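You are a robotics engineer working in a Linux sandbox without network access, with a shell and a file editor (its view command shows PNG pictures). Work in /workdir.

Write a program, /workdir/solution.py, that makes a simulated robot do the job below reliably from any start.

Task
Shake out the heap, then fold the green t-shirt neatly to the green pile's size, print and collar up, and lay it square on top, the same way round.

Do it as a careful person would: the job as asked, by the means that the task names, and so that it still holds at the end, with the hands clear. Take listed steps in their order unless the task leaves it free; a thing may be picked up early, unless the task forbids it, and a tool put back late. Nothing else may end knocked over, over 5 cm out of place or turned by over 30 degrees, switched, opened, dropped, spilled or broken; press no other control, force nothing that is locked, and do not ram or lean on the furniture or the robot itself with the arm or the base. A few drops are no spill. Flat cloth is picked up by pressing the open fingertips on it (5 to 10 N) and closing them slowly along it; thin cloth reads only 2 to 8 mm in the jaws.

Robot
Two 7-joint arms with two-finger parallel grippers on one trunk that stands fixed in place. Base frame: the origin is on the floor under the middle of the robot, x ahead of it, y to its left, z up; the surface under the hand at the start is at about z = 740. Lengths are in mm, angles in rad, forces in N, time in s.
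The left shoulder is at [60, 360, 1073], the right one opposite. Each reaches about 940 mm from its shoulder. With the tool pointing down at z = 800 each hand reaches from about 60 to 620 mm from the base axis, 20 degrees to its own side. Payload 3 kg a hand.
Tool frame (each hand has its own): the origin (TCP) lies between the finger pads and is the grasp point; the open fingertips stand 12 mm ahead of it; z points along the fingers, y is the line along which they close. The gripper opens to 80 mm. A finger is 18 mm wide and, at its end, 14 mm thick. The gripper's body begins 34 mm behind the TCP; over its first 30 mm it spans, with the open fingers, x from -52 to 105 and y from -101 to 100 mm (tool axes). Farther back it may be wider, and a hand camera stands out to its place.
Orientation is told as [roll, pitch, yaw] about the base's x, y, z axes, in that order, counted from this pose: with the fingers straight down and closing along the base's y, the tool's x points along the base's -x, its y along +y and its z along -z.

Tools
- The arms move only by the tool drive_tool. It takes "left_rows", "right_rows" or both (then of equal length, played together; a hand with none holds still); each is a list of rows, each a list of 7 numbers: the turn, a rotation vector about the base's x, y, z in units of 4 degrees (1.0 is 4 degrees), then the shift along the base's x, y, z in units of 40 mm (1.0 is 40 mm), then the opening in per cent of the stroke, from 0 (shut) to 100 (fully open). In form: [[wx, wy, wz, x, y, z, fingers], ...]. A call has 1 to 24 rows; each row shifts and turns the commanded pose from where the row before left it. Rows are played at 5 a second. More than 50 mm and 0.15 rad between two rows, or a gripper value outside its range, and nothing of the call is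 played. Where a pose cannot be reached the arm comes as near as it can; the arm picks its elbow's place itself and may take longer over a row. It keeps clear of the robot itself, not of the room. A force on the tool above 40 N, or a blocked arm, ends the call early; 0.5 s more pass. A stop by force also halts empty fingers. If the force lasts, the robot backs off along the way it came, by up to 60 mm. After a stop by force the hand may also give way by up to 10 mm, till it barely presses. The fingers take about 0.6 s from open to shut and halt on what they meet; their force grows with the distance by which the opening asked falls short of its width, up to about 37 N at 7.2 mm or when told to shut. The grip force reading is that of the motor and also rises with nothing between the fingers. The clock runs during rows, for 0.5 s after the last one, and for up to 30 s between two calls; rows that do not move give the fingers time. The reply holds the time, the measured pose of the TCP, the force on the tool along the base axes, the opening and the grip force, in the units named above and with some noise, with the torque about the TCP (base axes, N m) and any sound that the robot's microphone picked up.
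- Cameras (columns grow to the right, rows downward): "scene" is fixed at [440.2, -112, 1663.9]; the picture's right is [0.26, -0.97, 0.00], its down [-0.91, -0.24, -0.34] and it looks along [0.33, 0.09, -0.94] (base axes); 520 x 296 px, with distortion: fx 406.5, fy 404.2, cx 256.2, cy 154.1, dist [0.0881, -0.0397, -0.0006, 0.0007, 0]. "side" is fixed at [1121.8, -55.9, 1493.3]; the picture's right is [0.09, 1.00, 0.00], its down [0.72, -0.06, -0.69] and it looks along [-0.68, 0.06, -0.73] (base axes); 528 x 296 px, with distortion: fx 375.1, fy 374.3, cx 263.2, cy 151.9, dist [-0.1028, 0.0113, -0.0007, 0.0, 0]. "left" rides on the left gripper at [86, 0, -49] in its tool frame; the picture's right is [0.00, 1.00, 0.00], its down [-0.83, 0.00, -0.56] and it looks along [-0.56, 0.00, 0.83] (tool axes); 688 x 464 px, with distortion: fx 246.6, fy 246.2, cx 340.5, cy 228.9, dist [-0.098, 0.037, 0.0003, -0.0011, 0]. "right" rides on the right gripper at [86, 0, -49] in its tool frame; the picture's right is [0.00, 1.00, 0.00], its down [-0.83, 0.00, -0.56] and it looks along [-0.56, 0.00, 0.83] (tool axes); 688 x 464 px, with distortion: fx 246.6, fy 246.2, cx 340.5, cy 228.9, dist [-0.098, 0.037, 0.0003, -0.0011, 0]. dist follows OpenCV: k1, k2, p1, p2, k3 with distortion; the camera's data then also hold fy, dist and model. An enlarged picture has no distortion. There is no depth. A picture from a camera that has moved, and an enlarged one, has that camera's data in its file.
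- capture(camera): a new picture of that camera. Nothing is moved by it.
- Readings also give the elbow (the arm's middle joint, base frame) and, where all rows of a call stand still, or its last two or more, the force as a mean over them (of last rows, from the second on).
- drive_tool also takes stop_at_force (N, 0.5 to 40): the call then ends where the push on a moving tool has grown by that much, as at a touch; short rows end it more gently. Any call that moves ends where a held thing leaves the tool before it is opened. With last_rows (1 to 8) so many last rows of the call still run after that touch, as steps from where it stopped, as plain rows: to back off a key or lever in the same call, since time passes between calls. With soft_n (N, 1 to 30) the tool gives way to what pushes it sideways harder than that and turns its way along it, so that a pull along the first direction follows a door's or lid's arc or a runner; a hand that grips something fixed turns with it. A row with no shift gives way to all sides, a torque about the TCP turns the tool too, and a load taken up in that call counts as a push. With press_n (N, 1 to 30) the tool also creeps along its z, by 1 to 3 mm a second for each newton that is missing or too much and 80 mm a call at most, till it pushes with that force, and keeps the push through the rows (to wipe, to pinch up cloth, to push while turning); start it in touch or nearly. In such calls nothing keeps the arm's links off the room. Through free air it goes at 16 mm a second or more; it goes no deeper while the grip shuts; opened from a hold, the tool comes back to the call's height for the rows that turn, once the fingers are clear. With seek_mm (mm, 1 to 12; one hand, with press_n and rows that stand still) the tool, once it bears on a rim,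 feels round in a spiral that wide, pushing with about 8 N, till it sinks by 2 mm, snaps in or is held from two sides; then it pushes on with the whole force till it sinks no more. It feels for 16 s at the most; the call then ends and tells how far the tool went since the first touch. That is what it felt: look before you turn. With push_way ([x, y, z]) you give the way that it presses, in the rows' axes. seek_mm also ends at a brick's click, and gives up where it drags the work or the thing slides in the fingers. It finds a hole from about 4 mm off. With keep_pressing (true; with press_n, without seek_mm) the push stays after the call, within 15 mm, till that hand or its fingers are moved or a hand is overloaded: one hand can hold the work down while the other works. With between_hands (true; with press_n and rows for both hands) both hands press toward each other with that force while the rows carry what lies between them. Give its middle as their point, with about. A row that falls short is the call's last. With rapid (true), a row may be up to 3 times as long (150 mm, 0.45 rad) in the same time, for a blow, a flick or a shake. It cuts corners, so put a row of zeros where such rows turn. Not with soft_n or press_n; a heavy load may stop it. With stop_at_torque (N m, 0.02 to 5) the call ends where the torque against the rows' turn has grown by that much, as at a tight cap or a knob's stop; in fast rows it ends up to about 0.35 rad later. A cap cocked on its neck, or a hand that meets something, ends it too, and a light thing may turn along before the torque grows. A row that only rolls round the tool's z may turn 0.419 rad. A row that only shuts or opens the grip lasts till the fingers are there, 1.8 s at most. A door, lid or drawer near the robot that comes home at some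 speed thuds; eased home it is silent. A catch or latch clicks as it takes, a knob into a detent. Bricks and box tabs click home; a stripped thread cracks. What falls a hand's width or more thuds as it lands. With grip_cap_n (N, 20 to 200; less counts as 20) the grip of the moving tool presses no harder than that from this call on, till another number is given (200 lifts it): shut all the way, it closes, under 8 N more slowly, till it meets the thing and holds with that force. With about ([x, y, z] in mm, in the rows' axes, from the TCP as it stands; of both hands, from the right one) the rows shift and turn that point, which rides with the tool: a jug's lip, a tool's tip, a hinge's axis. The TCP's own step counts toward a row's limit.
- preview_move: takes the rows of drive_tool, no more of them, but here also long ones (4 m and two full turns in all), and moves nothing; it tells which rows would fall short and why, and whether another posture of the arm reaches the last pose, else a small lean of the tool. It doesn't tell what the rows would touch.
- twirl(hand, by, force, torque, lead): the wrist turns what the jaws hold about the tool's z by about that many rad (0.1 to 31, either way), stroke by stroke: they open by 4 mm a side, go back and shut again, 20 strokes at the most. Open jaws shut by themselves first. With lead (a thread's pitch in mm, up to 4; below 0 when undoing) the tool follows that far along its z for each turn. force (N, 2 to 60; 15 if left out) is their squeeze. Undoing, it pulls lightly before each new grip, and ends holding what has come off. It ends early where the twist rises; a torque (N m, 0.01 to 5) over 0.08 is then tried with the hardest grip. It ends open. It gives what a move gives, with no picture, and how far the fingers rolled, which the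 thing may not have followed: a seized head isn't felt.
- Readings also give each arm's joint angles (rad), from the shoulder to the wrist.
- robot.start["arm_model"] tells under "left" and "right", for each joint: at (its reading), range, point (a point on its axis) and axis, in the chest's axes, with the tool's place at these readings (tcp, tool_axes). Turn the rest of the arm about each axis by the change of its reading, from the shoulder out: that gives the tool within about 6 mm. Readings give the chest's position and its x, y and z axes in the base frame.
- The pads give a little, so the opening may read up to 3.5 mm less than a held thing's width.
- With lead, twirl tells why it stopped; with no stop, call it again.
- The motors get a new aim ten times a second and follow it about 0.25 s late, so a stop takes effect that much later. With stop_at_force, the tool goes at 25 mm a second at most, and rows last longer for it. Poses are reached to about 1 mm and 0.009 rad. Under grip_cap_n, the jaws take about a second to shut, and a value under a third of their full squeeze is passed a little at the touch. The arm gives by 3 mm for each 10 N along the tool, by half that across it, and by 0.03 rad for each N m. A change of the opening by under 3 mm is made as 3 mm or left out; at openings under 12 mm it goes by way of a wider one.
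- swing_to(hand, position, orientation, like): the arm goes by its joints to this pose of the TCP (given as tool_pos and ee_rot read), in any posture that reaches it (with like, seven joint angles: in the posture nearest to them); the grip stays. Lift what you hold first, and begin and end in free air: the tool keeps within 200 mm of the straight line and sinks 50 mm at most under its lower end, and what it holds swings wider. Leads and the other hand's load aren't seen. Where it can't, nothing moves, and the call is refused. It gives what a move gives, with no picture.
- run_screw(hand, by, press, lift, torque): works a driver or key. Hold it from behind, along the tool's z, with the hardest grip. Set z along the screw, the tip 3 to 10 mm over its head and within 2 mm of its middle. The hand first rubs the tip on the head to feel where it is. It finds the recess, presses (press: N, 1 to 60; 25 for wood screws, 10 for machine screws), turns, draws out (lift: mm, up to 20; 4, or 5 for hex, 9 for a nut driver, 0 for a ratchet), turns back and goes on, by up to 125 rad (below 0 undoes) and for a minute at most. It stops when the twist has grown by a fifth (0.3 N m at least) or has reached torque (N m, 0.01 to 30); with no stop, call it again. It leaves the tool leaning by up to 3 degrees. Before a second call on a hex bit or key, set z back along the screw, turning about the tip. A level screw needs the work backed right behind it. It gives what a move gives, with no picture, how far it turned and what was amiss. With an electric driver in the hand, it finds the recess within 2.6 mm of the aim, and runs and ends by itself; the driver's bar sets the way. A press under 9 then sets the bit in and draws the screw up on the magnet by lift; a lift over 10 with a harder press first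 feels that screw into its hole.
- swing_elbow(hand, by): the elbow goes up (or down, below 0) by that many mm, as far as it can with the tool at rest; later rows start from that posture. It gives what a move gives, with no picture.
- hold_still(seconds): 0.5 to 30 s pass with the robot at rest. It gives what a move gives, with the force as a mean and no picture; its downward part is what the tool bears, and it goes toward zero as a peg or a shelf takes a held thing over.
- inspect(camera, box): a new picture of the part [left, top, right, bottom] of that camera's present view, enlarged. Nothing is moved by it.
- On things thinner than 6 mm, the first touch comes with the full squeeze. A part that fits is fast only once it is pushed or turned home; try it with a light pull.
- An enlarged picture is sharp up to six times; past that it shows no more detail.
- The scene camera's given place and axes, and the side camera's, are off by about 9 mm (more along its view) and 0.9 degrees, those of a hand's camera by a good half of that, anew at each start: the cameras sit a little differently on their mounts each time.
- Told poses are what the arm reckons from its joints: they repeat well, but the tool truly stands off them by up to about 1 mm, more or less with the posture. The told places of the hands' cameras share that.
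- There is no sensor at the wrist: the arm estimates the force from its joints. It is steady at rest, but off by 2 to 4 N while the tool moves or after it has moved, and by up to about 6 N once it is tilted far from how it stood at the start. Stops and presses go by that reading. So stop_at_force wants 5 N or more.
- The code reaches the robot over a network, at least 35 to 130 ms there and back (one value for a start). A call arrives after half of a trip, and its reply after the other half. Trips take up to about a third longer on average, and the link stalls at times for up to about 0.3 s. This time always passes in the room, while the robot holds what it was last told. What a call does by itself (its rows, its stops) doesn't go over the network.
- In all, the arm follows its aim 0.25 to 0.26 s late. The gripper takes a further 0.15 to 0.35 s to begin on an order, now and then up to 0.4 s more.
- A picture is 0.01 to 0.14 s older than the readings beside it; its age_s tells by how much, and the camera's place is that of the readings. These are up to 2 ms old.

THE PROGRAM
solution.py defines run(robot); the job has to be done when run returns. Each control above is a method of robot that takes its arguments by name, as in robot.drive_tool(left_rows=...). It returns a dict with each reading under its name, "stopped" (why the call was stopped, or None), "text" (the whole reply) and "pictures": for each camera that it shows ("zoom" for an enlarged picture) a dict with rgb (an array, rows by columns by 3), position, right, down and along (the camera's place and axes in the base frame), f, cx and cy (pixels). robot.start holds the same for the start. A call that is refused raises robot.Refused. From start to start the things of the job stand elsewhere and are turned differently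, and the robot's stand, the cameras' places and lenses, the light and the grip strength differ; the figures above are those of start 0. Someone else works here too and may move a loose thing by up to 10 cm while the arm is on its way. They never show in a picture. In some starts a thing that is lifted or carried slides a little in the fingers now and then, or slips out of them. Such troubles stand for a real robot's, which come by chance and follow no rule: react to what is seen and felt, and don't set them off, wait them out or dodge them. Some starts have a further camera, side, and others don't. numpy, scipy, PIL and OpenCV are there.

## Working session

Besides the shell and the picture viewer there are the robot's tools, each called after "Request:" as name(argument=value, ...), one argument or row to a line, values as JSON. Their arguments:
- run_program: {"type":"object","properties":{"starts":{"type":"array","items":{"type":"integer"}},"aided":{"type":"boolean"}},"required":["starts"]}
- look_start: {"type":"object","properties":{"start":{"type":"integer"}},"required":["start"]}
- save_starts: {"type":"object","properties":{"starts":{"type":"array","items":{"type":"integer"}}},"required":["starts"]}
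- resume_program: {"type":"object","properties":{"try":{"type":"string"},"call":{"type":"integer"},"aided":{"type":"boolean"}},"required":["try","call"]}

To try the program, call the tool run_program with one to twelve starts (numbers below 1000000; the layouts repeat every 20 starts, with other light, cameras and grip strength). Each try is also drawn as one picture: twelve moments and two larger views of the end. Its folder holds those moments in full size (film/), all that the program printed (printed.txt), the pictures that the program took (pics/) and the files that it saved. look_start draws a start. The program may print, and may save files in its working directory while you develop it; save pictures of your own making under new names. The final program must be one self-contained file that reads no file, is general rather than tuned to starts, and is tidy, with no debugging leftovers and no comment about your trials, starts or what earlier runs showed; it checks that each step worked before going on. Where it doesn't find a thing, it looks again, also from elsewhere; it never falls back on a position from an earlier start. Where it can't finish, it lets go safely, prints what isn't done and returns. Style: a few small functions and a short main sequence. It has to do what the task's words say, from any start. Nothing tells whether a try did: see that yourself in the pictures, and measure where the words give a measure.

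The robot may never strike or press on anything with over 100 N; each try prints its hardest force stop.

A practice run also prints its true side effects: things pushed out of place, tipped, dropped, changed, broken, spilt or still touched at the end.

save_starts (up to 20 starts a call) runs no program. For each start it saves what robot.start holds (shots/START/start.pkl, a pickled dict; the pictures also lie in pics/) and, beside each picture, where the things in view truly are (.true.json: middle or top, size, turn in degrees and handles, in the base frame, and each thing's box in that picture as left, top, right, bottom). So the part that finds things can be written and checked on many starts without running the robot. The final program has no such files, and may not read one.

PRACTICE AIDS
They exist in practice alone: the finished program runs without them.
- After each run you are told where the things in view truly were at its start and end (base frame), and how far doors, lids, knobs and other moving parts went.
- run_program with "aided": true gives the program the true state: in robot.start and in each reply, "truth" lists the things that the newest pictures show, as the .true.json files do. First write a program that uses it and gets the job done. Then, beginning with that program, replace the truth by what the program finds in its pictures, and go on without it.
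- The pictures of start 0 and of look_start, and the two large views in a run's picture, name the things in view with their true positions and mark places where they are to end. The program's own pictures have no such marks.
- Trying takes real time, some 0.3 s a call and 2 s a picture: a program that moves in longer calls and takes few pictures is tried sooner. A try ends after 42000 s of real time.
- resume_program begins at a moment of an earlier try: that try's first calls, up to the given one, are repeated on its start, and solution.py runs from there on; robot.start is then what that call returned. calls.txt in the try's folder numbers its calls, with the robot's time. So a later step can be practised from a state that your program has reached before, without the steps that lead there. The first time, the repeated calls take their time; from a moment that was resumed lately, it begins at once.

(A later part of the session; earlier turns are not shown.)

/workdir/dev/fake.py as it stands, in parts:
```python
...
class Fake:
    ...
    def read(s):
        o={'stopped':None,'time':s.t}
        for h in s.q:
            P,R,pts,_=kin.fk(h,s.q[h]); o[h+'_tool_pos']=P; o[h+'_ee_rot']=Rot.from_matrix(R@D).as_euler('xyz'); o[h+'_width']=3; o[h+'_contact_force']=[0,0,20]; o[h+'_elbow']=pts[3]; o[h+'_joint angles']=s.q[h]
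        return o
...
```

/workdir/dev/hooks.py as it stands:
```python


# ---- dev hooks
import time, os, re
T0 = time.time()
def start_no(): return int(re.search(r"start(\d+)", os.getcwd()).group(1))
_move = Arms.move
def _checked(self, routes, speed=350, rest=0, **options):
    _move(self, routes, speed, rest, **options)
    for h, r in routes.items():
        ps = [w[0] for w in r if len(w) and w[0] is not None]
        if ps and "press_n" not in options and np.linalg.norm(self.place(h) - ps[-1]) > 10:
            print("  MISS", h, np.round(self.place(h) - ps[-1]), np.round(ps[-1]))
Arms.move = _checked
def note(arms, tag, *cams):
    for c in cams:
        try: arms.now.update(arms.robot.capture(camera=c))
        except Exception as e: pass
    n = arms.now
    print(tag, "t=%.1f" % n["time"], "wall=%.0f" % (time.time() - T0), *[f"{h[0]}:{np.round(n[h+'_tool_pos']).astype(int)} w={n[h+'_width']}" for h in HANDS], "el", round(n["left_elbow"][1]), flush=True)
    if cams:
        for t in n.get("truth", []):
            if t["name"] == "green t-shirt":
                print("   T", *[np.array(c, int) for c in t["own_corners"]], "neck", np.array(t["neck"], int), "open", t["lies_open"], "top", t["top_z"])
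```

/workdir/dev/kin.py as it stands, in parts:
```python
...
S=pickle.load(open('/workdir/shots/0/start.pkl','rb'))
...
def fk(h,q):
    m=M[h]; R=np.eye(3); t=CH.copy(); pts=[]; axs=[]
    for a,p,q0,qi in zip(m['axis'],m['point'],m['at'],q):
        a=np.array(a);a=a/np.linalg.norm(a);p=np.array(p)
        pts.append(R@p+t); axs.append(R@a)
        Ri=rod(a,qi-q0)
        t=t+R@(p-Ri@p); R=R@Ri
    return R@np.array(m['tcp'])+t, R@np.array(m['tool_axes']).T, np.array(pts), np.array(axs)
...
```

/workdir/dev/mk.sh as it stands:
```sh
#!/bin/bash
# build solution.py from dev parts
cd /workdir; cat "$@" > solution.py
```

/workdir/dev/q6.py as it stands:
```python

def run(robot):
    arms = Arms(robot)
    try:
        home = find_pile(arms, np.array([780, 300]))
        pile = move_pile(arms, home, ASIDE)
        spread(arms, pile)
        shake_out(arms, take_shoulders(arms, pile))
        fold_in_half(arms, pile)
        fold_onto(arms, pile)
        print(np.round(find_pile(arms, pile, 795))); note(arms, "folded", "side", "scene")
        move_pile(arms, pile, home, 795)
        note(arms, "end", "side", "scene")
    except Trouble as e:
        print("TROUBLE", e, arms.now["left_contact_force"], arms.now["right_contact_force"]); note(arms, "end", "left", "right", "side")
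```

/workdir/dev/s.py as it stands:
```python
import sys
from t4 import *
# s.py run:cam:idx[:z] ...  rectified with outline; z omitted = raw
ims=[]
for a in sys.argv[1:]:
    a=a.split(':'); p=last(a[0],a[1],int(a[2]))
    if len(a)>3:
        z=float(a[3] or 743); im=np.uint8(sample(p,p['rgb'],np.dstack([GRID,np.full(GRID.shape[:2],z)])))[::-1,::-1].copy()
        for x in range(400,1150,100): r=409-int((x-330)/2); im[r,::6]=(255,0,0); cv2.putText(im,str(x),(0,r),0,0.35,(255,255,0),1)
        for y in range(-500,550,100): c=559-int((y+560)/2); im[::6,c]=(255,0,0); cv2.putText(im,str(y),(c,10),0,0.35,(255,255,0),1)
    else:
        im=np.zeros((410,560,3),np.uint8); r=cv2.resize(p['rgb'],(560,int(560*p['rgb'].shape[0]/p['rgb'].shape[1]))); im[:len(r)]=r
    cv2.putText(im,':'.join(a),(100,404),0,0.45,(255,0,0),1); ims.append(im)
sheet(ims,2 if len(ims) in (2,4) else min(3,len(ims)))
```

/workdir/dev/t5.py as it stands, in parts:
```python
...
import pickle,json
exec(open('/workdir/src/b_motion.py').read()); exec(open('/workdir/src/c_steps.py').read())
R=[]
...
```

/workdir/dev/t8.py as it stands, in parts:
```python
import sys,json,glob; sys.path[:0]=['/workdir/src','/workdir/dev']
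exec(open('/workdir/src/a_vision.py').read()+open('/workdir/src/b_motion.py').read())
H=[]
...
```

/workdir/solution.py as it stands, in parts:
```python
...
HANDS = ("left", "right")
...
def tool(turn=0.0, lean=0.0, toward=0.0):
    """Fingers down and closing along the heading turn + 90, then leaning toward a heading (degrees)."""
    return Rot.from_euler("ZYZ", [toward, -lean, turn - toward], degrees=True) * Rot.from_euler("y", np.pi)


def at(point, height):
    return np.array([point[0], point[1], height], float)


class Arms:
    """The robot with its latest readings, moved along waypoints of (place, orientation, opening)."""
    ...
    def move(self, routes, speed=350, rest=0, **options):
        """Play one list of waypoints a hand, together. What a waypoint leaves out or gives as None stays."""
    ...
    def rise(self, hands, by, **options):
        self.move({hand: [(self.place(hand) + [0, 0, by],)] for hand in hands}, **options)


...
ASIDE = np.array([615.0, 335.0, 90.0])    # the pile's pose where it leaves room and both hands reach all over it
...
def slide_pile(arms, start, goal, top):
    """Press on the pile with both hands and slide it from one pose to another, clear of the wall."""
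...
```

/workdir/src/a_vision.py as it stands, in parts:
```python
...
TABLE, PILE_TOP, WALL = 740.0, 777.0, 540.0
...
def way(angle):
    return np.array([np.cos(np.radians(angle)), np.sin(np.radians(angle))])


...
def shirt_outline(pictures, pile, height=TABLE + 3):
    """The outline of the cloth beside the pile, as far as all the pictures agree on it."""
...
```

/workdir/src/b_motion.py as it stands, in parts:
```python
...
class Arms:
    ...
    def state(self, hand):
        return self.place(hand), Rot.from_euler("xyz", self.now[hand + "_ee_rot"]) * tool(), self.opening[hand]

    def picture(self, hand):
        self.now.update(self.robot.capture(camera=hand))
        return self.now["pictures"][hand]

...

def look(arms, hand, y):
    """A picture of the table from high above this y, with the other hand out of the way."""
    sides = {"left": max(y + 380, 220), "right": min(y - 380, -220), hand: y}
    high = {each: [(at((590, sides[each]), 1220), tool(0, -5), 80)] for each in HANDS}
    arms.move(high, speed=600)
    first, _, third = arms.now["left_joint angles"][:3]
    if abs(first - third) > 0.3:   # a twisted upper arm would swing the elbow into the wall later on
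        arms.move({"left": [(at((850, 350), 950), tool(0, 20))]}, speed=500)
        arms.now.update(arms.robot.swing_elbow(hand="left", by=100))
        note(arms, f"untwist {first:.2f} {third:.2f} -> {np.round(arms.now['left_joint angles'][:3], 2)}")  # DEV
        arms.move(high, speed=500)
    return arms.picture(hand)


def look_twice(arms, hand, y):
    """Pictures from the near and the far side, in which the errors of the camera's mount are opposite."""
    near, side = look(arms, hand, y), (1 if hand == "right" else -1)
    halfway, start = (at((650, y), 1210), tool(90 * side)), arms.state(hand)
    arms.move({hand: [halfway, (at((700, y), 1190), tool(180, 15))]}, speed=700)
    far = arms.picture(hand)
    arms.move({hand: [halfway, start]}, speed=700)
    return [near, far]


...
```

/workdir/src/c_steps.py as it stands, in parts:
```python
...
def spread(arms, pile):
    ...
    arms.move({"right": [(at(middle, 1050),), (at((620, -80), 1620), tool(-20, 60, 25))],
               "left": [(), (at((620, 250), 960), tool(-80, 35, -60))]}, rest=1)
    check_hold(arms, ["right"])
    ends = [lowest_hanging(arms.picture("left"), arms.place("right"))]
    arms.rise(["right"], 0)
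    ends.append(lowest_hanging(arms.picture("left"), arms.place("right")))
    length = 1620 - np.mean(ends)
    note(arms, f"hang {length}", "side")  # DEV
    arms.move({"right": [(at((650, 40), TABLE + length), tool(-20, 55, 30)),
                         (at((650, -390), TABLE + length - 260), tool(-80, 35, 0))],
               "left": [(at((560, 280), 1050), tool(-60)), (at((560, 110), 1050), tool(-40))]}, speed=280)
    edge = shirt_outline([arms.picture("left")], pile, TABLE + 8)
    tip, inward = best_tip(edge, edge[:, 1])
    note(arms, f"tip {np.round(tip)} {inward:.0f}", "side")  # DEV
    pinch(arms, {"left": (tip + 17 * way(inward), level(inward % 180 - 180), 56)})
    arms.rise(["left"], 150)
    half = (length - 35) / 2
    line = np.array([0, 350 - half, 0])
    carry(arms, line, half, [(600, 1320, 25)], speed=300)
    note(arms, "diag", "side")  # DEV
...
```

Request:
run_program(
  starts=[0,1,18],
  aided=true,
)

```text
start 0: the program ran to its end; ended at 66 s after 36 calls; force stops 0; side effects: staff pile was pushed out of place; picture: runs/032_start0/film.png
truly, at the start (base frame, mm): green t-shirt middle [698.0, -232.0, 784.0], its own corners (two of the hem, then the upper outer ends) [[792.0, -225.0, 743.0], [688.0, -251.0, 742.0], [779.0, -107.0, 752.0], [767.0, -292.0, 741.0]], the middle of its top edge [589.0, -201.0, 744.0], 12% lying open; folded green t-shirt middle [836.0, 265.0, 769.0], turned -83.0 degrees; folded green t-shirt middle [841.0, 264.0, 749.0], turned -86.0 degrees
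truly, at the end (base frame, mm): green t-shirt middle [698.0, -232.0, 784.0], its own corners (two of the hem, then the upper outer ends) [[792.0, -225.0, 743.0], [688.0, -251.0, 742.0], [779.0, -107.0, 752.0], [767.0, -292.0, 741.0]], the middle of its top edge [589.0, -201.0, 744.0], 12% lying open; folded green t-shirt middle [626.0, 336.0, 769.0], turned -1.0 degrees; folded green t-shirt middle [636.0, 342.0, 749.0], turned -4.0 degrees
untwist 0.62 -0.50 -> [ 0.24  0.74 -0.29] t=29.4 wall=31 l:[850 350 950] w=79.7 r:[ 589 -219 1221] w=79.9 el 318
pile [624. 340.  90.]
moved t=35.9 l[ 589  299 1220] el[ 130  355 1392] q[ 0.4 -0.  -0.2  1.7  0.   1.5  0.1]
untwist 0.41 -0.17 -> [ 0.22  0.74 -0.26] t=40.9 wall=40 l:[849 349 949] w=79.7 r:[ 589 -220 1220] w=79.9 el 322
look t=47.6 l[ 590  220 1220] el[ 145  337 1387] q[ 0.5  0.  -0.3  1.6  0.   1.6  0.2]
diag t=61.0 l[ 600  350 1320] el[  48  374 1399] q[ 0.2 -0.3 -0.1  1.9 -0.1  1.1 -1.5]
back t=62.7 l[ 490  350 1170] el[ -22  387 1388] q[ 0.2 -0.5 -0.1  2.4 -0.1  1.1 -1.5]
out t=66.0 l[920 350 901] el[ 370  341 1173] q[ 0.1  1.  -0.1  1.2  0.2  0.4 -1.6]

start 1: the program ran to its end; ended at 65 s after 38 calls; force stops 0; side effects: staff pile was pushed out of place; picture: runs/032_start1/film.png
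truly, at the start (base frame, mm): green t-shirt middle [698.0, -233.0, 784.0], its own corners (two of the hem, then the upper outer ends) [[792.0, -225.0, 743.0], [688.0, -251.0, 742.0], [779.0, -108.0, 752.0], [767.0, -292.0, 741.0]], the middle of its top edge [589.0, -201.0, 744.0], 12% lying open; folded green t-shirt middle [781.0, 319.0, 769.0], turned -96.0 degrees; folded green t-shirt middle [785.0, 306.0, 749.0], turned -98.0 degrees
truly, at the end (base frame, mm): green t-shirt middle [698.0, -233.0, 784.0], its own corners (two of the hem, then the upper outer ends) [[792.0, -225.0, 743.0], [688.0, -251.0, 742.0], [779.0, -108.0, 752.0], [767.0, -292.0, 741.0]], the middle of its top edge [589.0, -201.0, 744.0], 12% lying open; folded green t-shirt middle [623.0, 336.0, 769.0], turned -2.0 degrees; folded green t-shirt middle [634.0, 341.0, 749.0], turned -5.0 degrees
untwist 0.72 -0.60 -> [ 0.29  0.76 -0.36] t=28.1 wall=34 l:[850 350 951] w=80.0 r:[ 590 -220 1220] w=80.0 el 309
pile [623. 340.  89.]
moved t=34.5 l[ 590  300 1220] el[ 129  356 1392] q[ 0.4 -0.  -0.3  1.7 -0.   1.5  0.1]
untwist 0.39 -0.14 -> [ 0.18  0.73 -0.21] t=41.4 wall=43 l:[850 349 950] w=80.0 r:[ 590 -220 1220] w=80.0 el 329
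look t=47.8 l[ 590  220 1220] el[ 145  337 1388] q[ 0.4  0.  -0.2  1.6  0.   1.6  0.2]
diag t=59.8 l[ 600  350 1320] el[  48  390 1398] q[ 0.4 -0.3 -0.3  1.9 -0.1  1.1 -1.5]
back t=61.5 l[ 491  350 1170] el[ -21  410 1385] q[ 0.3 -0.5 -0.3  2.4 -0.2  1.1 -1.4]
out t=65.1 l[921 351 901] el[ 370  330 1170] q[ 0.2  1.  -0.2  1.1  0.3  0.5 -1.7]

start 18: the program ran to its end; ended at 123 s after 72 calls; force stops 0; side effects: staff pile was pushed out of place; picture: runs/032_start18/film.png
truly, at the start (base frame, mm): green t-shirt middle [698.0, -233.0, 784.0], its own corners (two of the hem, then the upper outer ends) [[792.0, -225.0, 743.0], [688.0, -251.0, 742.0], [779.0, -108.0, 752.0], [767.0, -292.0, 741.0]], the middle of its top edge [589.0, -201.0, 744.0], 12% lying open; folded green t-shirt middle [784.0, 341.0, 769.0], turned -97.0 degrees; folded green t-shirt middle [787.0, 329.0, 749.0], turned -100.0 degrees
truly, at the end (base frame, mm): green t-shirt middle [698.0, -233.0, 784.0], its own corners (two of the hem, then the upper outer ends) [[792.0, -225.0, 743.0], [688.0, -251.0, 742.0], [779.0, -108.0, 752.0], [767.0, -292.0, 741.0]], the middle of its top edge [589.0, -201.0, 744.0], 12% lying open; folded green t-shirt middle [623.0, 330.0, 769.0], turned -1.0 degrees; folded green t-shirt middle [633.0, 337.0, 749.0], turned -4.0 degrees
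untwist 0.72 -0.59 -> [ 0.29  0.76 -0.36] t=26.6 wall=32 l:[850 349 950] w=79.6 r:[ 590 -219 1221] w=79.6 el 309
pile [622. 335.  90.]
moved t=33.2 l[ 590  300 1220] el[ 132  355 1392] q[ 0.4 -0.  -0.3  1.7  0.   1.6  0.1]
untwist -0.15 0.26 -> [-0.14  0.73  0.2 ] t=54.9 wall=63 l:[850 350 950] w=79.6 r:[ 590 -220 1220] w=80.0 el 382
pile [788. 348.  -7.]
untwist 0.45 -0.34 -> [ 0.26  0.75 -0.31] t=87.3 wall=90 l:[851 349 951] w=79.6 r:[ 590 -219 1220] w=79.6 el 315
pile [621. 335.  90.]
untwist 0.43 -0.19 -> [ 0.17  0.73 -0.2 ] t=97.8 wall=96 l:[850 350 949] w=79.6 r:[ 590 -218 1220] w=79.6 el 331
look t=105.0 l[ 591  217 1220] el[ 147  336 1387] q[ 0.4  0.  -0.2  1.6  0.   1.6  0.2]
diag t=118.4 l[ 600  350 1320] el[  47  368 1399] q[ 0.1 -0.3 -0.1  1.9 -0.   1.1 -1.5]
back t=120.8 l[ 490  350 1171] el[ -24  377 1388] q[ 0.1 -0.5 -0.1  2.4 -0.1  1.1 -1.5]
out t=123.3 l[919 349 899] el[ 371  349 1174] q[ 0.1  1.  -0.1  1.2  0.1  0.4 -1.6]
```

```bash
cd /workdir/dev; cat kin.py | head -40; cat > t9.py <<'E'
from fake import *
import solution as S
from solution import *
def mn(h,P,R,q,n=25):
    q=q.copy()
    for _ in range(4):
        p,r=kin.fk(h,q)[:2]
        J=np.zeros((6,7))
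        for i in range(7):
            d=q.copy(); d[i]+=1e-5; p2,r2=kin.fk(h,d)[:2]
            J[:3,i]=(p2-p)/1e-2; J[3:,i]=Rot.from_matrix(r2@r.T).as_rotvec()/1e-5
        e=np.r_[(P-p)/1000,Rot.from_matrix(R@r.T).as_rotvec()]
        q+=J.T@np.linalg.solve(J@J.T+1e-6*np.eye(6),e)
    return q,0,0,None
kin.ik=mn
S.note=lambda *a,**k:None
def tw(a): q=a.now['left_joint angles']; return np.round(q[:3],2), round(q[0]-q[2],2)
a=Arms(Fake()); H=(at((590,300),1220),tool(0,-5))
a.move({'left':[H]}); print(tw(a))
slide_pile(a,np.array([781,319,-6.]),ASIDE,777); a.rise(HANDS,90); a.move({'left':[H]}); print('slide',tw(a))
for out in ((600,300,900),(700,300,900),(750,300,950),(700,300,1050)):
  for turn in (-90,60):
    a=Arms(Fake()); a.move({'left':[H]}); t0=tw(a)[1]
    a.move({'left':[(np.array(out,float),tool(0)),(None,tool(turn)),(H[0],),H]}); print(out,turn,round(tw(a)[1]-t0,2))
E
python3 t9.py
```

```text
import pickle, numpy as np
from scipy.spatial.transform import Rotation as Rot
from scipy.optimize import least_squares
import sys; sys.path.insert(0,'/workdir/dev')
from base import rpy, frame
S=pickle.load(open('/workdir/shots/0/start.pkl','rb'))
M=S['arm_model']; CH=np.array([0,0,1073.])
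def rod(a,t):
    K=np.array([[0,-a[2],a[1]],[a[2],0,-a[0]],[-a[1],a[0],0]])
    return np.eye(3)+np.sin(t)*K+(1-np.cos(t))*K@K
def fk(h,q):
    m=M[h]; R=np.eye(3); t=CH.copy(); pts=[]; axs=[]
    for a,p,q0,qi in zip(m['axis'],m['point'],m['at'],q):
        a=np.array(a);a=a/np.linalg.norm(a);p=np.array(p)
        pts.append(R@p+t); axs.append(R@a)
        Ri=rod(a,qi-q0)
        t=t+R@(p-Ri@p); R=R@Ri
    return R@np.array(m['tcp'])+t, R@np.array(m['tool_axes']).T, np.array(pts), np.array(axs)
def ik(h,p,R,q0=None,it=60):
    m=M[h]; lo,hi=np.array(m['range']).T
    q=np.array(m['at'] if q0 is None else q0,float)
    for _ in range(it):
        P,Q,pts,ax=fk(h,q)
        e=np.r_[(np.array(p)-P)/300,Rot.from_matrix(R@Q.T).as_rotvec()]
        if np.abs(e).max()<1e-3: break
        J=np.vstack([np.cross(ax,P-pts).T/300,ax.T])
        free=np.ones(7,bool)
        for _ in range(3):
            Jf=J*free
            dq=Jf.T@np.linalg.solve(Jf@Jf.T+1e-3*np.eye(6),e)
            bad=((q<=lo+1e-6)&(dq<0))|((q>=hi-1e-6)&(dq>0))
            if not bad.any(): break
            free&=~bad
        dq*=min(1,0.3/np.abs(dq).max())
        q=np.clip(q+dq,lo,hi)
    P,Q,pts,ax=fk(h,q)
    return q,np.linalg.norm(P-p),np.degrees(Rot.from_matrix(R@Q.T).magnitude()),pts
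def track(h,poses,q0=None,show=True):
    q=np.array(M[h]['at'] if q0 is None else q0)
    for p,R in poses:
(array([ 0.07, -0.03,  0.04]), np.float64(0.03))
slide (array([ 0.79, -0.04, -0.67]), np.float64(1.46))
(600, 300, 900) -90 -0.52
(600, 300, 900) 60 0.32
(700, 300, 900) -90 -0.74
(700, 300, 900) 60 0.47
(750, 300, 950) -90 -0.71
(750, 300, 950) 60 0.46
(700, 300, 1050) -90 -0.43
(700, 300, 1050) 60 0.28
```

```bash
cd /workdir; python3 - <<'E'
p='/workdir/src/b_motion.py'; s=open(p).read()
a=s.index("def look("); b=s.index("def look_twice")
s=s[:a]+'''def look(arms, hand, y):
    """A picture of the table from high above this y, with the other hand out of the way."""
    sides = {"left": max(y + 380, 220), "right": min(y - 380, -220), hand: y}
    high = {each: [(at((590, sides[each]), 1220), tool(0, -5), 80)] for each in HANDS}
    arms.move(high, speed=600)
    untwist(arms)
    return arms.picture(hand)


def untwist(arms):
    """Undo a twist of the left upper arm, which would swing its elbow into the wall: turn low, turn back high."""
    first, _, third = arms.now["left_joint angles"][:3]
    if abs(first - third) > 0.3:
        here, turned = arms.state("left"), tool(np.clip(120 * (third - first), -170, 70))
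        arms.move({"left": [(at((700, 300), 900),), (None, turned), (here[0],), here]}, speed=700)
        note(arms, f"untwist {first:.2f} {third:.2f} -> {np.round(arms.now['left_joint angles'][:3], 2)}")  # DEV


'''+s[b:]
open(p,'w').write(s)
E
bash dev/mk.sh src/a_vision.py src/b_motion.py src/c_steps.py dev/hooks.py dev/q5.py
```

```text
(no output)
```

Request:
run_program(
  starts=[0,1],
  aided=true,
)

```text
start 0: the program ran to its end; ended at 62 s after 31 calls; force stops 0; side effects: staff pile was pushed out of place; picture: runs/033_start0/film.png
truly, at the start (base frame, mm): green t-shirt middle [698.0, -232.0, 784.0], its own corners (two of the hem, then the upper outer ends) [[792.0, -225.0, 743.0], [688.0, -251.0, 742.0], [779.0, -107.0, 752.0], [767.0, -292.0, 741.0]], the middle of its top edge [589.0, -201.0, 744.0], 12% lying open; folded green t-shirt middle [836.0, 265.0, 769.0], turned -83.0 degrees; folded green t-shirt middle [841.0, 264.0, 749.0], turned -86.0 degrees
truly, at the end (base frame, mm): green t-shirt middle [698.0, -232.0, 784.0], its own corners (two of the hem, then the upper outer ends) [[792.0, -225.0, 743.0], [688.0, -251.0, 742.0], [779.0, -107.0, 752.0], [767.0, -292.0, 741.0]], the middle of its top edge [589.0, -201.0, 744.0], 12% lying open; folded green t-shirt middle [626.0, 338.0, 769.0], turned -2.0 degrees; folded green t-shirt middle [638.0, 343.0, 749.0], turned -5.0 degrees
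untwist 0.62 -0.50 -> [ 0.12 -0.04 -0.01] t=31.4 wall=27 l:[ 589  300 1220] w=79.7 r:[ 590 -220 1220] w=79.9 el 352
pile [626. 342.  89.]
moved t=36.3 l[ 589  300 1220] el[ 131  352 1392] q[ 0.1 -0.   0.   1.7  0.   1.5  0.1]
look t=42.9 l[ 590  223 1220] el[ 145  339 1388] q[0.2 0.  0.1 1.6 0.  1.6 0.2]
diag t=57.4 l[ 600  350 1320] el[  47  348 1399] q[-0.1 -0.3  0.1  1.9  0.   1.1 -1.6]
back t=59.1 l[ 490  349 1170] el[ -25  345 1388] q[-0.1 -0.5  0.1  2.4  0.1  1.1 -1.6]
out t=61.7 l[919 350 900] el[ 371  366 1173] q[-0.   1.   0.1  1.2 -0.1  0.4 -1.5]

start 1: the program ran to its end; ended at 65 s after 33 calls; force stops 0; side effects: staff pile was pushed out of place; picture: runs/033_start1/film.png
truly, at the start (base frame, mm): green t-shirt middle [698.0, -233.0, 784.0], its own corners (two of the hem, then the upper outer ends) [[792.0, -225.0, 743.0], [688.0, -251.0, 742.0], [779.0, -108.0, 752.0], [767.0, -292.0, 741.0]], the middle of its top edge [589.0, -201.0, 744.0], 12% lying open; folded green t-shirt middle [781.0, 319.0, 769.0], turned -96.0 degrees; folded green t-shirt middle [785.0, 306.0, 749.0], turned -98.0 degrees
truly, at the end (base frame, mm): green t-shirt middle [698.0, -233.0, 784.0], its own corners (two of the hem, then the upper outer ends) [[792.0, -225.0, 743.0], [688.0, -251.0, 742.0], [779.0, -108.0, 752.0], [767.0, -292.0, 741.0]], the middle of its top edge [589.0, -201.0, 744.0], 12% lying open; folded green t-shirt middle [624.0, 336.0, 769.0], turned -2.0 degrees; folded green t-shirt middle [635.0, 341.0, 749.0], turned -5.0 degrees
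untwist 0.72 -0.60 -> [ 0.12 -0.03 -0.02] t=31.3 wall=29 l:[ 589  301 1220] w=80.0 r:[ 589 -219 1220] w=80.0 el 352
pile [624. 340.  88.]
moved t=36.9 l[ 588  301 1220] el[ 129  353 1392] q[ 0.1 -0.  -0.   1.7  0.   1.5  0.1]
look t=46.7 l[ 590  221 1220] el[ 145  339 1388] q[0.1 0.  0.1 1.7 0.  1.6 0.2]
diag t=59.8 l[ 600  350 1320] el[  46  365 1399] q[ 0.1 -0.3 -0.   1.9 -0.   1.1 -1.5]
back t=62.1 l[ 490  350 1170] el[ -24  371 1388] q[ 0.1 -0.5 -0.   2.4 -0.   1.1 -1.5]
out t=64.8 l[920 350 900] el[ 371  352 1173] q[ 0.   1.  -0.   1.2  0.   0.4 -1.6]
```

```bash
cd /workdir/dev; a=""; for k in 0 5 11 4; do a="$a 030_start$k:left:-2:748 030_start$k:side:1 030_start$k:side:-1"; done; python3 s.py $a
```

```text
(no output)
```

View /workdir/dev/v.png

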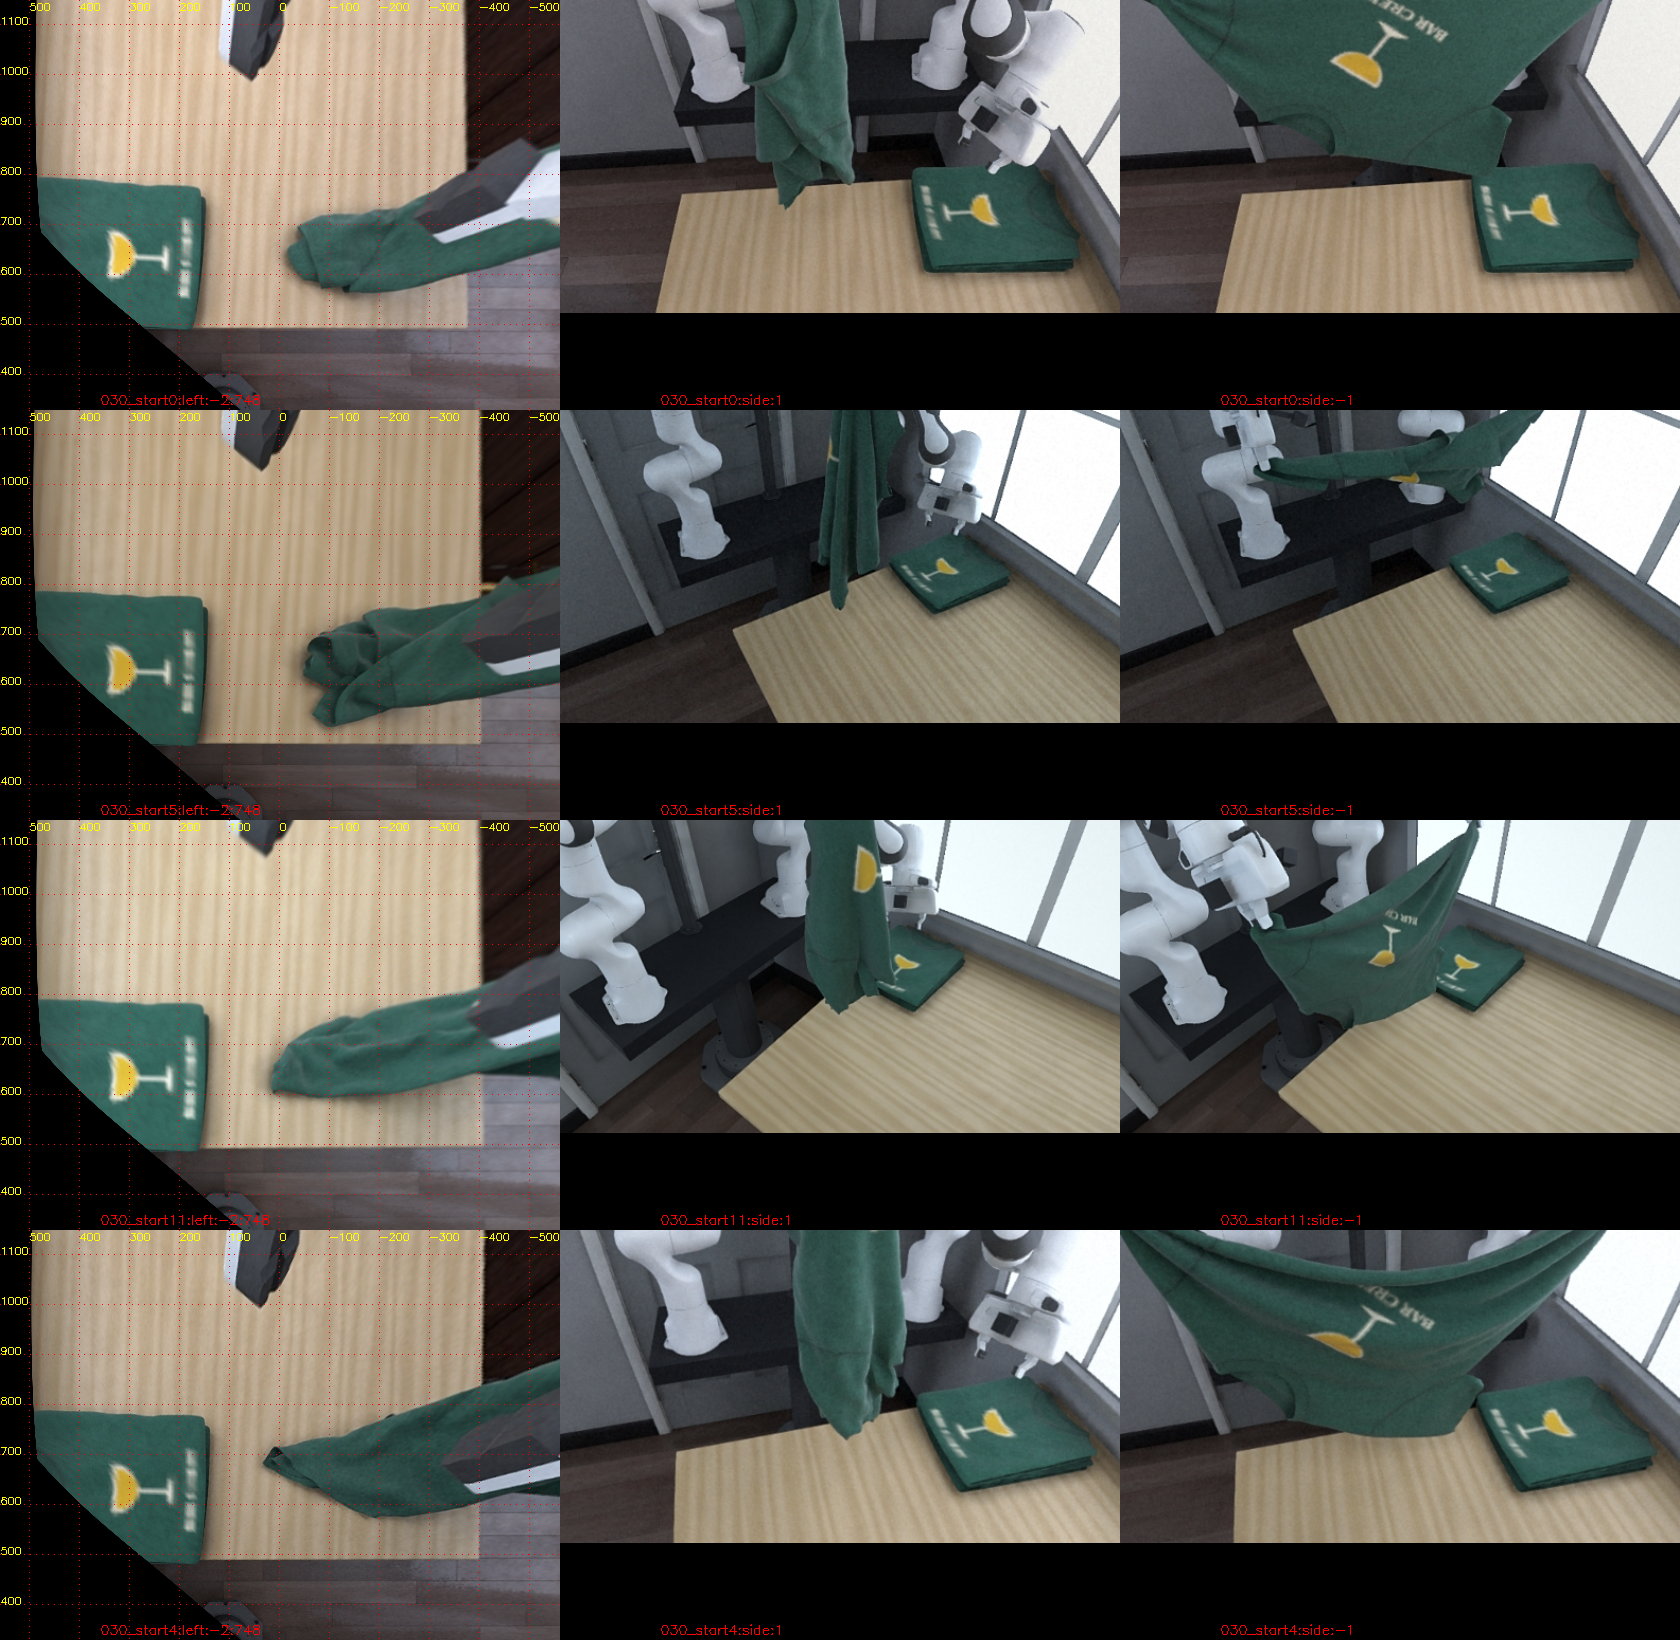

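```bash
cd /workdir; python3 - <<'E'
p='/workdir/src/c_steps.py'; s=open(p).read()
a=s.index('''    arms.move({"right": [(at((650, 40), TABLE + length)'''); b=s.index('''    edge = shirt_outline([arms.picture("left")], pile, TABLE + 8)''')
s=s[:a]+'''    arms.move({"right": [(at((610, 80), TABLE + length + 30), tool(-20, 65, 35))],
               "left": [(at((560, 300), 1050), tool(-60))]}, speed=200, rest=1)
    arms.move({"right": [(at((640, -150), TABLE + length - 50), tool(-50, 50, 15)),
                         (at((650, -410), TABLE + length - 260), tool(-80, 35, 0))],
               "left": [(), (at((560, 110), 1050), tool(-40))]}, speed=250)
'''+s[b:]
open(p,'w').write(s)
E
bash dev/mk.sh src/a_vision.py src/b_motion.py src/c_steps.py dev/hooks.py dev/q6.py
```

```text
(no output)
```

Request:
run_program(
  starts=[0,11,4,5],
  aided=true,
)

```text
start 0: the program ran to its end; ended at 188 s after 106 calls; force stops 0; side effects: staff pile was pushed out of place; picture: runs/034_start0/film.png
truly, at the start (base frame, mm): green t-shirt middle [698.0, -232.0, 784.0], its own corners (two of the hem, then the upper outer ends) [[792.0, -225.0, 743.0], [688.0, -251.0, 742.0], [779.0, -107.0, 752.0], [767.0, -292.0, 741.0]], the middle of its top edge [589.0, -201.0, 744.0], 12% lying open; folded green t-shirt middle [836.0, 265.0, 769.0], turned -83.0 degrees; folded green t-shirt middle [841.0, 264.0, 749.0], turned -86.0 degrees
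truly, at the end (base frame, mm): green t-shirt middle [623.0, 328.0, 792.0], its own corners (two of the hem, then the upper outer ends) [[627.0, 445.0, 781.0], [680.0, 453.0, 783.0], [576.0, 391.0, 780.0], [673.0, 382.0, 789.0]], the middle of its top edge [619.0, 519.0, 781.0], 29% lying open; folded green t-shirt middle [628.0, 339.0, 769.0], turned -3.0 degrees; folded green t-shirt middle [645.0, 347.0, 749.0], turned -8.0 degrees
397 1324] [605 131 884] neck [ 600 -218 1012] open 0.15 top 1336.0
untwist 0.65 -0.40 -> [0.22 0.01 0.03] t=85.8 wall=603 l:[ 590  220 1220] w=79.9 r:[ 590 -200 1220] w=79.9 el 339
spread t=85.8 wall=605 l:[ 590  220 1220] w=79.9 r:[ 590 -200 1220] w=79.9 el 339
   T [917 375 742] [629  48 746] [ 916 -409  751] [527 122 749] neck [ 654 -227  742] open 0.59 top 789.0
[[551.0, -46.0], [814.0, -344.0]] -49
shaken t=102.2 wall=772 l:[ 520   74 1470] w=2.2 r:[ 521 -324 1470] w=3.5 el 314
   T [601  78 846] [ 578 -321  849] [ 472 -340 1309] [ 552  142 1317] neck [ 480 -132 1436] open 0.12 top 1472.0
flat t=107.4 wall=840 l:[885  73 806] w=2.2 r:[ 884 -323  806] w=3.5 el 246
   T [478 114 553] [ 482 -346  551] [ 807 -430  709] [784 147 745] neck [ 856 -135  787] open 0.61 top 809.0
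untwist 0.42 -0.23 -> [ 0.16 -0.01  0.03] t=115.2 wall=871 l:[ 590  256 1221] w=79.9 r:[ 591 -125 1220] w=79.7 el 345
flat [ 749. -126.    2.] [ 237. -220.  213.]
flat [ 759. -133.    1.] [ 235. -221.  214.]
seams t=132.2 wall=992 l:[606  92 755] w=3.0 r:[ 619 -343  755] w=3.5 el 269
doubled t=137.3 wall=1060 l:[ 883   85 1135] w=2.7 r:[ 976 -357 1135] w=3.2 el 256
   T [856 112 827] [ 968 -351  810] [ 965 -388  900] [887 128 889] neck [ 940 -153  781] open 0.11 top 1135.0
halved [ 694. -190.   11.] [ 211.  129.  185. -147.]
halved [ 702. -196.   11.] [ 211.  127.  185. -149.]
halved t=152.1 wall=1170 l:[ 590  230 1220] w=79.9 r:[ 590 -151 1220] w=79.9 el 341
   T [780  95 742] [ 889 -376  741] [ 815 -412  618] [730  95 758] neck [ 902 -163  742] open 0.5 top 776.0
ends t=163.0 wall=1309 l:[798 -45 759] w=4.6 r:[543 -83 758] w=8.1 el 197
over t=169.4 wall=1424 l:[ 555  436 1290] w=4.3 r:[ 548  179 1290] w=7.0 el 355
   T [ 538  454 1151] [534 463 944] [571 392 805] [ 523  391 1093] neck [ 565  518 1163] open 0.08 top 1299.0
reverse t=172.0 wall=1465 l:[ 774  427 1066] w=4.3 r:[ 765  172 1065] w=6.8 el 372
   T [758 443 928] [678 452 785] [578 391 785] [747 382 868] neck [785 513 942] open 0.17 top 1074.0
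down t=175.2 wall=1510 l:[497 439 807] w=4.3 r:[489 180 807] w=7.0 el 246
   T [626 446 783] [680 453 783] [576 391 780] [672 382 789] neck [617 519 781] open 0.28 top 835.0
TROUBLE stopped in row 4 (left hand): the arm was blocked; the commanded pose is now the measured one [0.1, 1.3, 2.2] [0.1, -0.4, 0.5]
end t=187.2 wall=1595 l:[ 661  304 1021] w=79.7 r:[ 590 -217 1220] w=79.9 el 401
   T [627 445 781] [680 453 783] [576 391 780] [673 382 789] neck [619 519 781] open 0.29 top 834.0

start 11: the program ran to its end; ended at 180 s after 105 calls; force stops 1, the hardest at 64 N; side effects: staff pile was pushed out of place; picture: runs/034_start11/film.png
truly, at the start (base frame, mm): green t-shirt middle [682.0, -187.0, 784.0], its own corners (two of the hem, then the upper outer ends) [[588.0, -195.0, 743.0], [692.0, -169.0, 742.0], [601.0, -313.0, 752.0], [613.0, -128.0, 741.0]], the middle of its top edge [791.0, -219.0, 744.0], 12% lying open; folded green t-shirt middle [781.0, 270.0, 769.0], turned -109.0 degrees; folded green t-shirt middle [780.0, 271.0, 749.0], turned -112.0 degrees
truly, at the end (base frame, mm): green t-shirt middle [615.0, 318.0, 791.0], its own corners (two of the hem, then the upper outer ends) [[598.0, 459.0, 781.0], [662.0, 453.0, 781.0], [555.0, 371.0, 780.0], [676.0, 371.0, 789.0]], the middle of its top edge [609.0, 505.0, 781.0], 28% lying open; folded green t-shirt middle [622.0, 334.0, 769.0], turned -1.0 degrees; folded green t-shirt middle [637.0, 341.0, 749.0], turned -6.0 degrees
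0
untwist 0.73 -0.49 -> [0.19 0.02 0.06] t=89.2 wall=573 l:[ 591  220 1219] w=80.0 r:[ 591 -200 1220] w=79.6 el 339
spread t=89.2 wall=574 l:[ 591  220 1219] w=80.0 r:[ 591 -200 1220] w=79.6 el 339
   T [937 368 743] [644  38 747] [ 918 -373  777] [493  79 751] neck [ 639 -260  742] open 0.64 top 783.0
[[529.0, -89.0], [812.0, -372.0]] -45
shaken t=101.4 wall=673 l:[ 519   76 1470] w=2.2 r:[ 520 -325 1471] w=2.8 el 315
   T [594  57 848] [ 543 -338  853] [ 469 -340 1333] [ 479  121 1333] neck [ 479 -125 1435] open 0.12 top 1477.0
flat t=106.7 wall=733 l:[885  75 806] w=2.2 r:[ 885 -325  805] w=2.8 el 247
   T [481 112 550] [ 472 -347  560] [ 847 -420  693] [790  75 741] neck [ 863 -128  797] open 0.63 top 834.0
untwist 0.42 -0.23 -> [ 0.15 -0.01  0.04] t=115.1 wall=768 l:[ 590  256 1219] w=80.0 r:[ 590 -125 1220] w=80.0 el 345
flat [ 768. -128.    1.] [ 247. -226.  217.]
flat [ 765. -131.    1.] [ 244. -229.  215.]
seams t=131.5 wall=869 l:[620 103 755] w=3.2 r:[ 629 -349  755] w=4.4 el 273
doubled t=136.5 wall=951 l:[ 880   93 1135] w=3.2 r:[ 978 -366 1134] w=4.2 el 261
   T [858 101 816] [ 953 -364  810] [ 977 -384  899] [880 105 891] neck [ 935 -147  788] open 0.11 top 1135.0
halved [ 693. -191.   12.] [ 221.  133.  191. -142.]
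halved [ 690. -194.   11.] [ 218.  136.  185. -145.]
halved t=150.1 wall=1059 l:[ 590  230 1220] w=80.0 r:[ 590 -150 1220] w=80.0 el 341
   T [799  76 744] [ 893 -384  742] [ 815 -413  624] [730  74 744] neck [ 892 -154  742] open 0.49 top 769.0
ends t=160.8 wall=1179 l:[791 -36 759] w=5.0 r:[539 -85 758] w=6.8 el 199
over t=166.7 wall=1278 l:[ 545  426 1290] w=4.8 r:[ 545  170 1290] w=6.2 el 370
   T [ 532  464 1168] [540 454 923] [564 374 802] [ 514  370 1086] neck [ 563  499 1162] open 0.07 top 1300.0
reverse t=169.3 wall=1327 l:[ 763  427 1067] w=4.8 r:[ 764  171 1067] w=6.0 el 352
   T [755 462 944] [662 453 782] [556 373 793] [740 371 861] neck [788 493 942] open 0.17 top 1077.0
down t=172.4 wall=1389 l:[488 428 806] w=4.8 r:[486 170 806] w=6.4 el 233
   T [597 459 781] [662 453 781] [555 371 780] [675 371 789] neck [608 505 782] open 0.27 top 825.0
TROUBLE stopped in row 4 (left hand): the force on the tool passed its limit at 64 N (the readings are from after the stop); the commanded pose is now the measured one [-2.0, -0.7, 1.2] [1.4, -1.5, 0.4]
end t=178.5 wall=1445 l:[673 291 984] w=79.6 r:[ 589 -220 1218] w=80.0 el 417
   T [598 459 781] [662 453 781] [555 371 780] [676 371 789] neck [609 505 781] open 0.28 top 825.0

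start 4: the program ran to its end; ended at 182 s after 108 calls; force stops 0; side effects: staff pile was pushed out of place; picture: runs/034_start4/film.png
truly, at the start (base frame, mm): green t-shirt middle [682.0, -188.0, 784.0], its own corners (two of the hem, then the upper outer ends) [[588.0, -195.0, 743.0], [692.0, -169.0, 742.0], [601.0, -313.0, 752.0], [613.0, -128.0, 741.0]], the middle of its top edge [791.0, -219.0, 744.0], 12% lying open; folded green t-shirt middle [788.0, 292.0, 769.0], turned -103.0 degrees; folded green t-shirt middle [789.0, 286.0, 749.0], turned -105.0 degrees
truly, at the end (base frame, mm): green t-shirt middle [634.0, 293.0, 797.0], its own corners (two of the hem, then the upper outer ends) [[687.0, 341.0, 793.0], [649.0, 396.0, 785.0], [570.0, 358.0, 780.0], [682.0, 381.0, 798.0]], the middle of its top edge [622.0, 502.0, 781.0], 29% lying open; folded green t-shirt middle [623.0, 333.0, 769.0], turned -2.0 degrees; folded green t-shirt middle [634.0, 339.0, 749.0], turned -4.0 degrees
53 1315] [598  93 861] neck [ 584 -242 1001] open 0.13 top 1336.0
untwist 0.74 -0.50 -> [0.2  0.02 0.04] t=88.1 wall=577 l:[ 590  220 1220] w=80.1 r:[ 590 -200 1220] w=80.1 el 338
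spread t=88.1 wall=578 l:[ 590  220 1220] w=80.1 r:[ 590 -200 1220] w=80.1 el 338
   T [923 384 742] [630  45 751] [ 911 -366  775] [489  83 748] neck [ 639 -253  742] open 0.64 top 787.0
[[528.0, -87.0], [811.0, -367.0]] -45
shaken t=101.4 wall=695 l:[ 519   74 1470] w=2.4 r:[ 520 -324 1471] w=2.9 el 315
   T [586  57 845] [ 513 -349  857] [ 478 -378 1333] [ 484  126 1329] neck [ 478 -125 1427] open 0.12 top 1476.0
flat t=106.8 wall=759 l:[886  74 806] w=2.4 r:[ 886 -324  805] w=2.9 el 245
   T [471 108 551] [ 468 -352  564] [ 809 -416  712] [796 102 741] neck [ 850 -126  787] open 0.61 top 813.0
untwist 0.45 -0.26 -> [ 0.16 -0.01  0.03] t=116.2 wall=788 l:[ 590  255 1221] w=80.1 r:[ 591 -126 1220] w=79.9 el 345
flat [ 767. -135.    2.] [ 248. -220.  197.]
flat [ 765. -129.    2.] [ 250. -219.  177.]
seams t=133.1 wall=917 l:[614 100 755] w=3.6 r:[ 634 -347  754] w=3.2 el 272
doubled t=138.1 wall=994 l:[ 881   91 1135] w=3.2 r:[ 977 -364 1136] w=2.7 el 259
   T [844 100 824] [ 934 -362  812] [ 977 -382  894] [883 103 898] neck [ 925 -151  783] open 0.12 top 1136.0
halved [ 696. -199.   13.] [ 217.  134.  189. -147.]
halved [ 693. -194.   12.] [ 216.  134.  187. -151.]
halved t=152.2 wall=1090 l:[ 591  230 1220] w=80.1 r:[ 590 -150 1220] w=80.1 el 341
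   T [779  91 742] [ 866 -373  742] [ 820 -408  726] [710  72 743] neck [ 894 -157  742] open 0.5 top 768.0
ends t=163.1 wall=1214 l:[792 -39 759] w=6.0 r:[535 -92 758] w=7.1 el 197
over t=169.0 wall=1314 l:[ 548  431 1290] w=4.4 r:[ 545  170 1290] w=6.3 el 373
   T [ 538  417 1129] [514 397 916] [565 358 797] [ 512  379 1083] neck [ 562  498 1147] open 0.09 top 1291.0
reverse t=172.3 wall=1364 l:[ 767  429 1065] w=4.4 r:[ 763  168 1065] w=5.3 el 348
   T [708 330 806] [650 396 785] [570 358 782] [741 377 856] neck [772 498 924] open 0.17 top 1066.0
down t=175.4 wall=1427 l:[489 433 807] w=4.4 r:[488 171 808] w=5.4 el 238
   T [686 341 793] [649 396 785] [570 358 780] [682 381 799] neck [621 502 781] open 0.29 top 846.0
TROUBLE stopped in row 4 (left hand): the arm was blocked; the commanded pose is now the measured one [-0.4, -1.6, 1.2] [1.6, 0.8, -0.5]
end t=181.4 wall=1464 l:[ 659  302 1028] w=80.1 r:[ 589 -218 1220] w=80.1 el 412
   T [687 341 793] [649 396 785] [570 358 780] [682 381 798] neck [622 502 781] open 0.29 top 845.0

start 5: the program ran to its end; ended at 171 s after 104 calls; force stops 1, the hardest at 61 N; side effects: staff pile was pushed out of place; picture: runs/034_start5/film.png
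truly, at the start (base frame, mm): green t-shirt middle [698.0, -233.0, 784.0], its own corners (two of the hem, then the upper outer ends) [[792.0, -225.0, 743.0], [688.0, -251.0, 742.0], [779.0, -108.0, 752.0], [767.0, -292.0, 741.0]], the middle of its top edge [589.0, -201.0, 744.0], 12% lying open; folded green t-shirt middle [841.0, 276.0, 769.0], turned -107.0 degrees; folded green t-shirt middle [841.0, 276.0, 749.0], turned -109.0 degrees
truly, at the end (base frame, mm): green t-shirt middle [623.0, 322.0, 796.0], its own corners (two of the hem, then the upper outer ends) [[614.0, 425.0, 789.0], [649.0, 424.0, 786.0], [580.0, 385.0, 780.0], [683.0, 386.0, 799.0]], the middle of its top edge [618.0, 509.0, 781.0], 27% lying open; folded green t-shirt middle [623.0, 335.0, 769.0], turned -2.0 degrees; folded green t-shirt middle [634.0, 340.0, 749.0], turned -4.0 degrees
0
untwist 0.48 -0.23 -> [0.2  0.02 0.05] t=84.6 wall=558 l:[ 590  221 1221] w=79.9 r:[ 590 -200 1220] w=79.9 el 339
spread t=84.6 wall=559 l:[ 590  221 1221] w=79.9 r:[ 590 -200 1220] w=79.9 el 339
   T [907 397 742] [694  68 752] [ 960 -381  764] [468  94 736] neck [ 623 -252  742] open 0.7 top 786.0
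[[507.0, -73.0], [801.0, -342.0]] -42
shaken t=97.8 wall=686 l:[ 520   74 1470] w=3.6 r:[ 520 -324 1469] w=3.6 el 314
   T [570  89 845] [ 560 -350  869] [ 475 -372 1332] [ 470  110 1344] neck [ 478 -130 1431] open 0.12 top 1475.0
flat t=103.7 wall=763 l:[884  74 805] w=3.6 r:[ 886 -324  806] w=3.6 el 246
   T [481  91 548] [ 477 -370  577] [ 812 -424  716] [792 110 741] neck [ 847 -133  788] open 0.61 top 811.0
untwist 0.44 -0.25 -> [ 0.15 -0.    0.04] t=112.3 wall=796 l:[ 591  255 1221] w=79.5 r:[ 591 -126 1221] w=79.9 el 345
flat [ 771. -124.    5.] [ 251. -219.  187.]
flat [ 771. -145.    5.] [ 249. -222.  166.]
seams t=125.1 wall=848 l:[609  91 754] w=2.0 r:[ 648 -355  754] w=3.3 el 268
doubled t=130.1 wall=930 l:[ 881   92 1135] w=2.0 r:[ 979 -364 1135] w=3.0 el 261
   T [843 103 823] [ 956 -362  812] [ 971 -383  901] [875 120 878] neck [ 937 -160  782] open 0.12 top 1137.0
halved [ 699. -185.   12.] [ 219.  132.  193. -150.]
halved [ 698. -204.   12.] [ 219.  127.  193. -152.]
halved t=145.2 wall=1050 l:[ 590  230 1219] w=79.9 r:[ 590 -150 1220] w=79.9 el 341
   T [783  93 742] [ 891 -380  742] [ 810 -407  728] [731 107 741] neck [ 903 -165  742] open 0.51 top 763.0
ends t=152.7 wall=1118 l:[803 -42 758] w=4.6 r:[539 -88 758] w=2.3 el 198
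over t=158.9 wall=1222 l:[ 548  443 1290] w=4.6 r:[ 543  174 1290] w=2.3 el 374
   T [ 533  429 1154] [502 413 936] [585 389 808] [ 516  386 1082] neck [ 554  520 1159] open 0.1 top 1298.0
reverse t=161.6 wall=1270 l:[ 767  438 1067] w=4.6 r:[ 760  170 1066] w=2.3 el 351
   T [755 424 931] [669 416 809] [580 386 782] [737 382 858] neck [761 498 935] open 0.17 top 1073.0
down t=164.7 wall=1332 l:[490 444 805] w=4.6 r:[485 176 806] w=2.3 el 245
   T [612 425 790] [648 424 786] [580 385 780] [682 386 799] neck [617 508 781] open 0.27 top 831.0
TROUBLE stopped in row 4 (left hand): the force on the tool passed its limit at 61 N (the readings are from after the stop); the commanded pose is now the measured one [0.7, -0.6, 0.5] [-0.8, -0.1, 1.2]
end t=170.7 wall=1382 l:[ 658  303 1029] w=79.9 r:[ 590 -220 1220] w=79.9 el 412
   T [614 425 789] [649 424 786] [580 385 780] [683 386 799] neck [618 509 781] open 0.27 top 831.0
```

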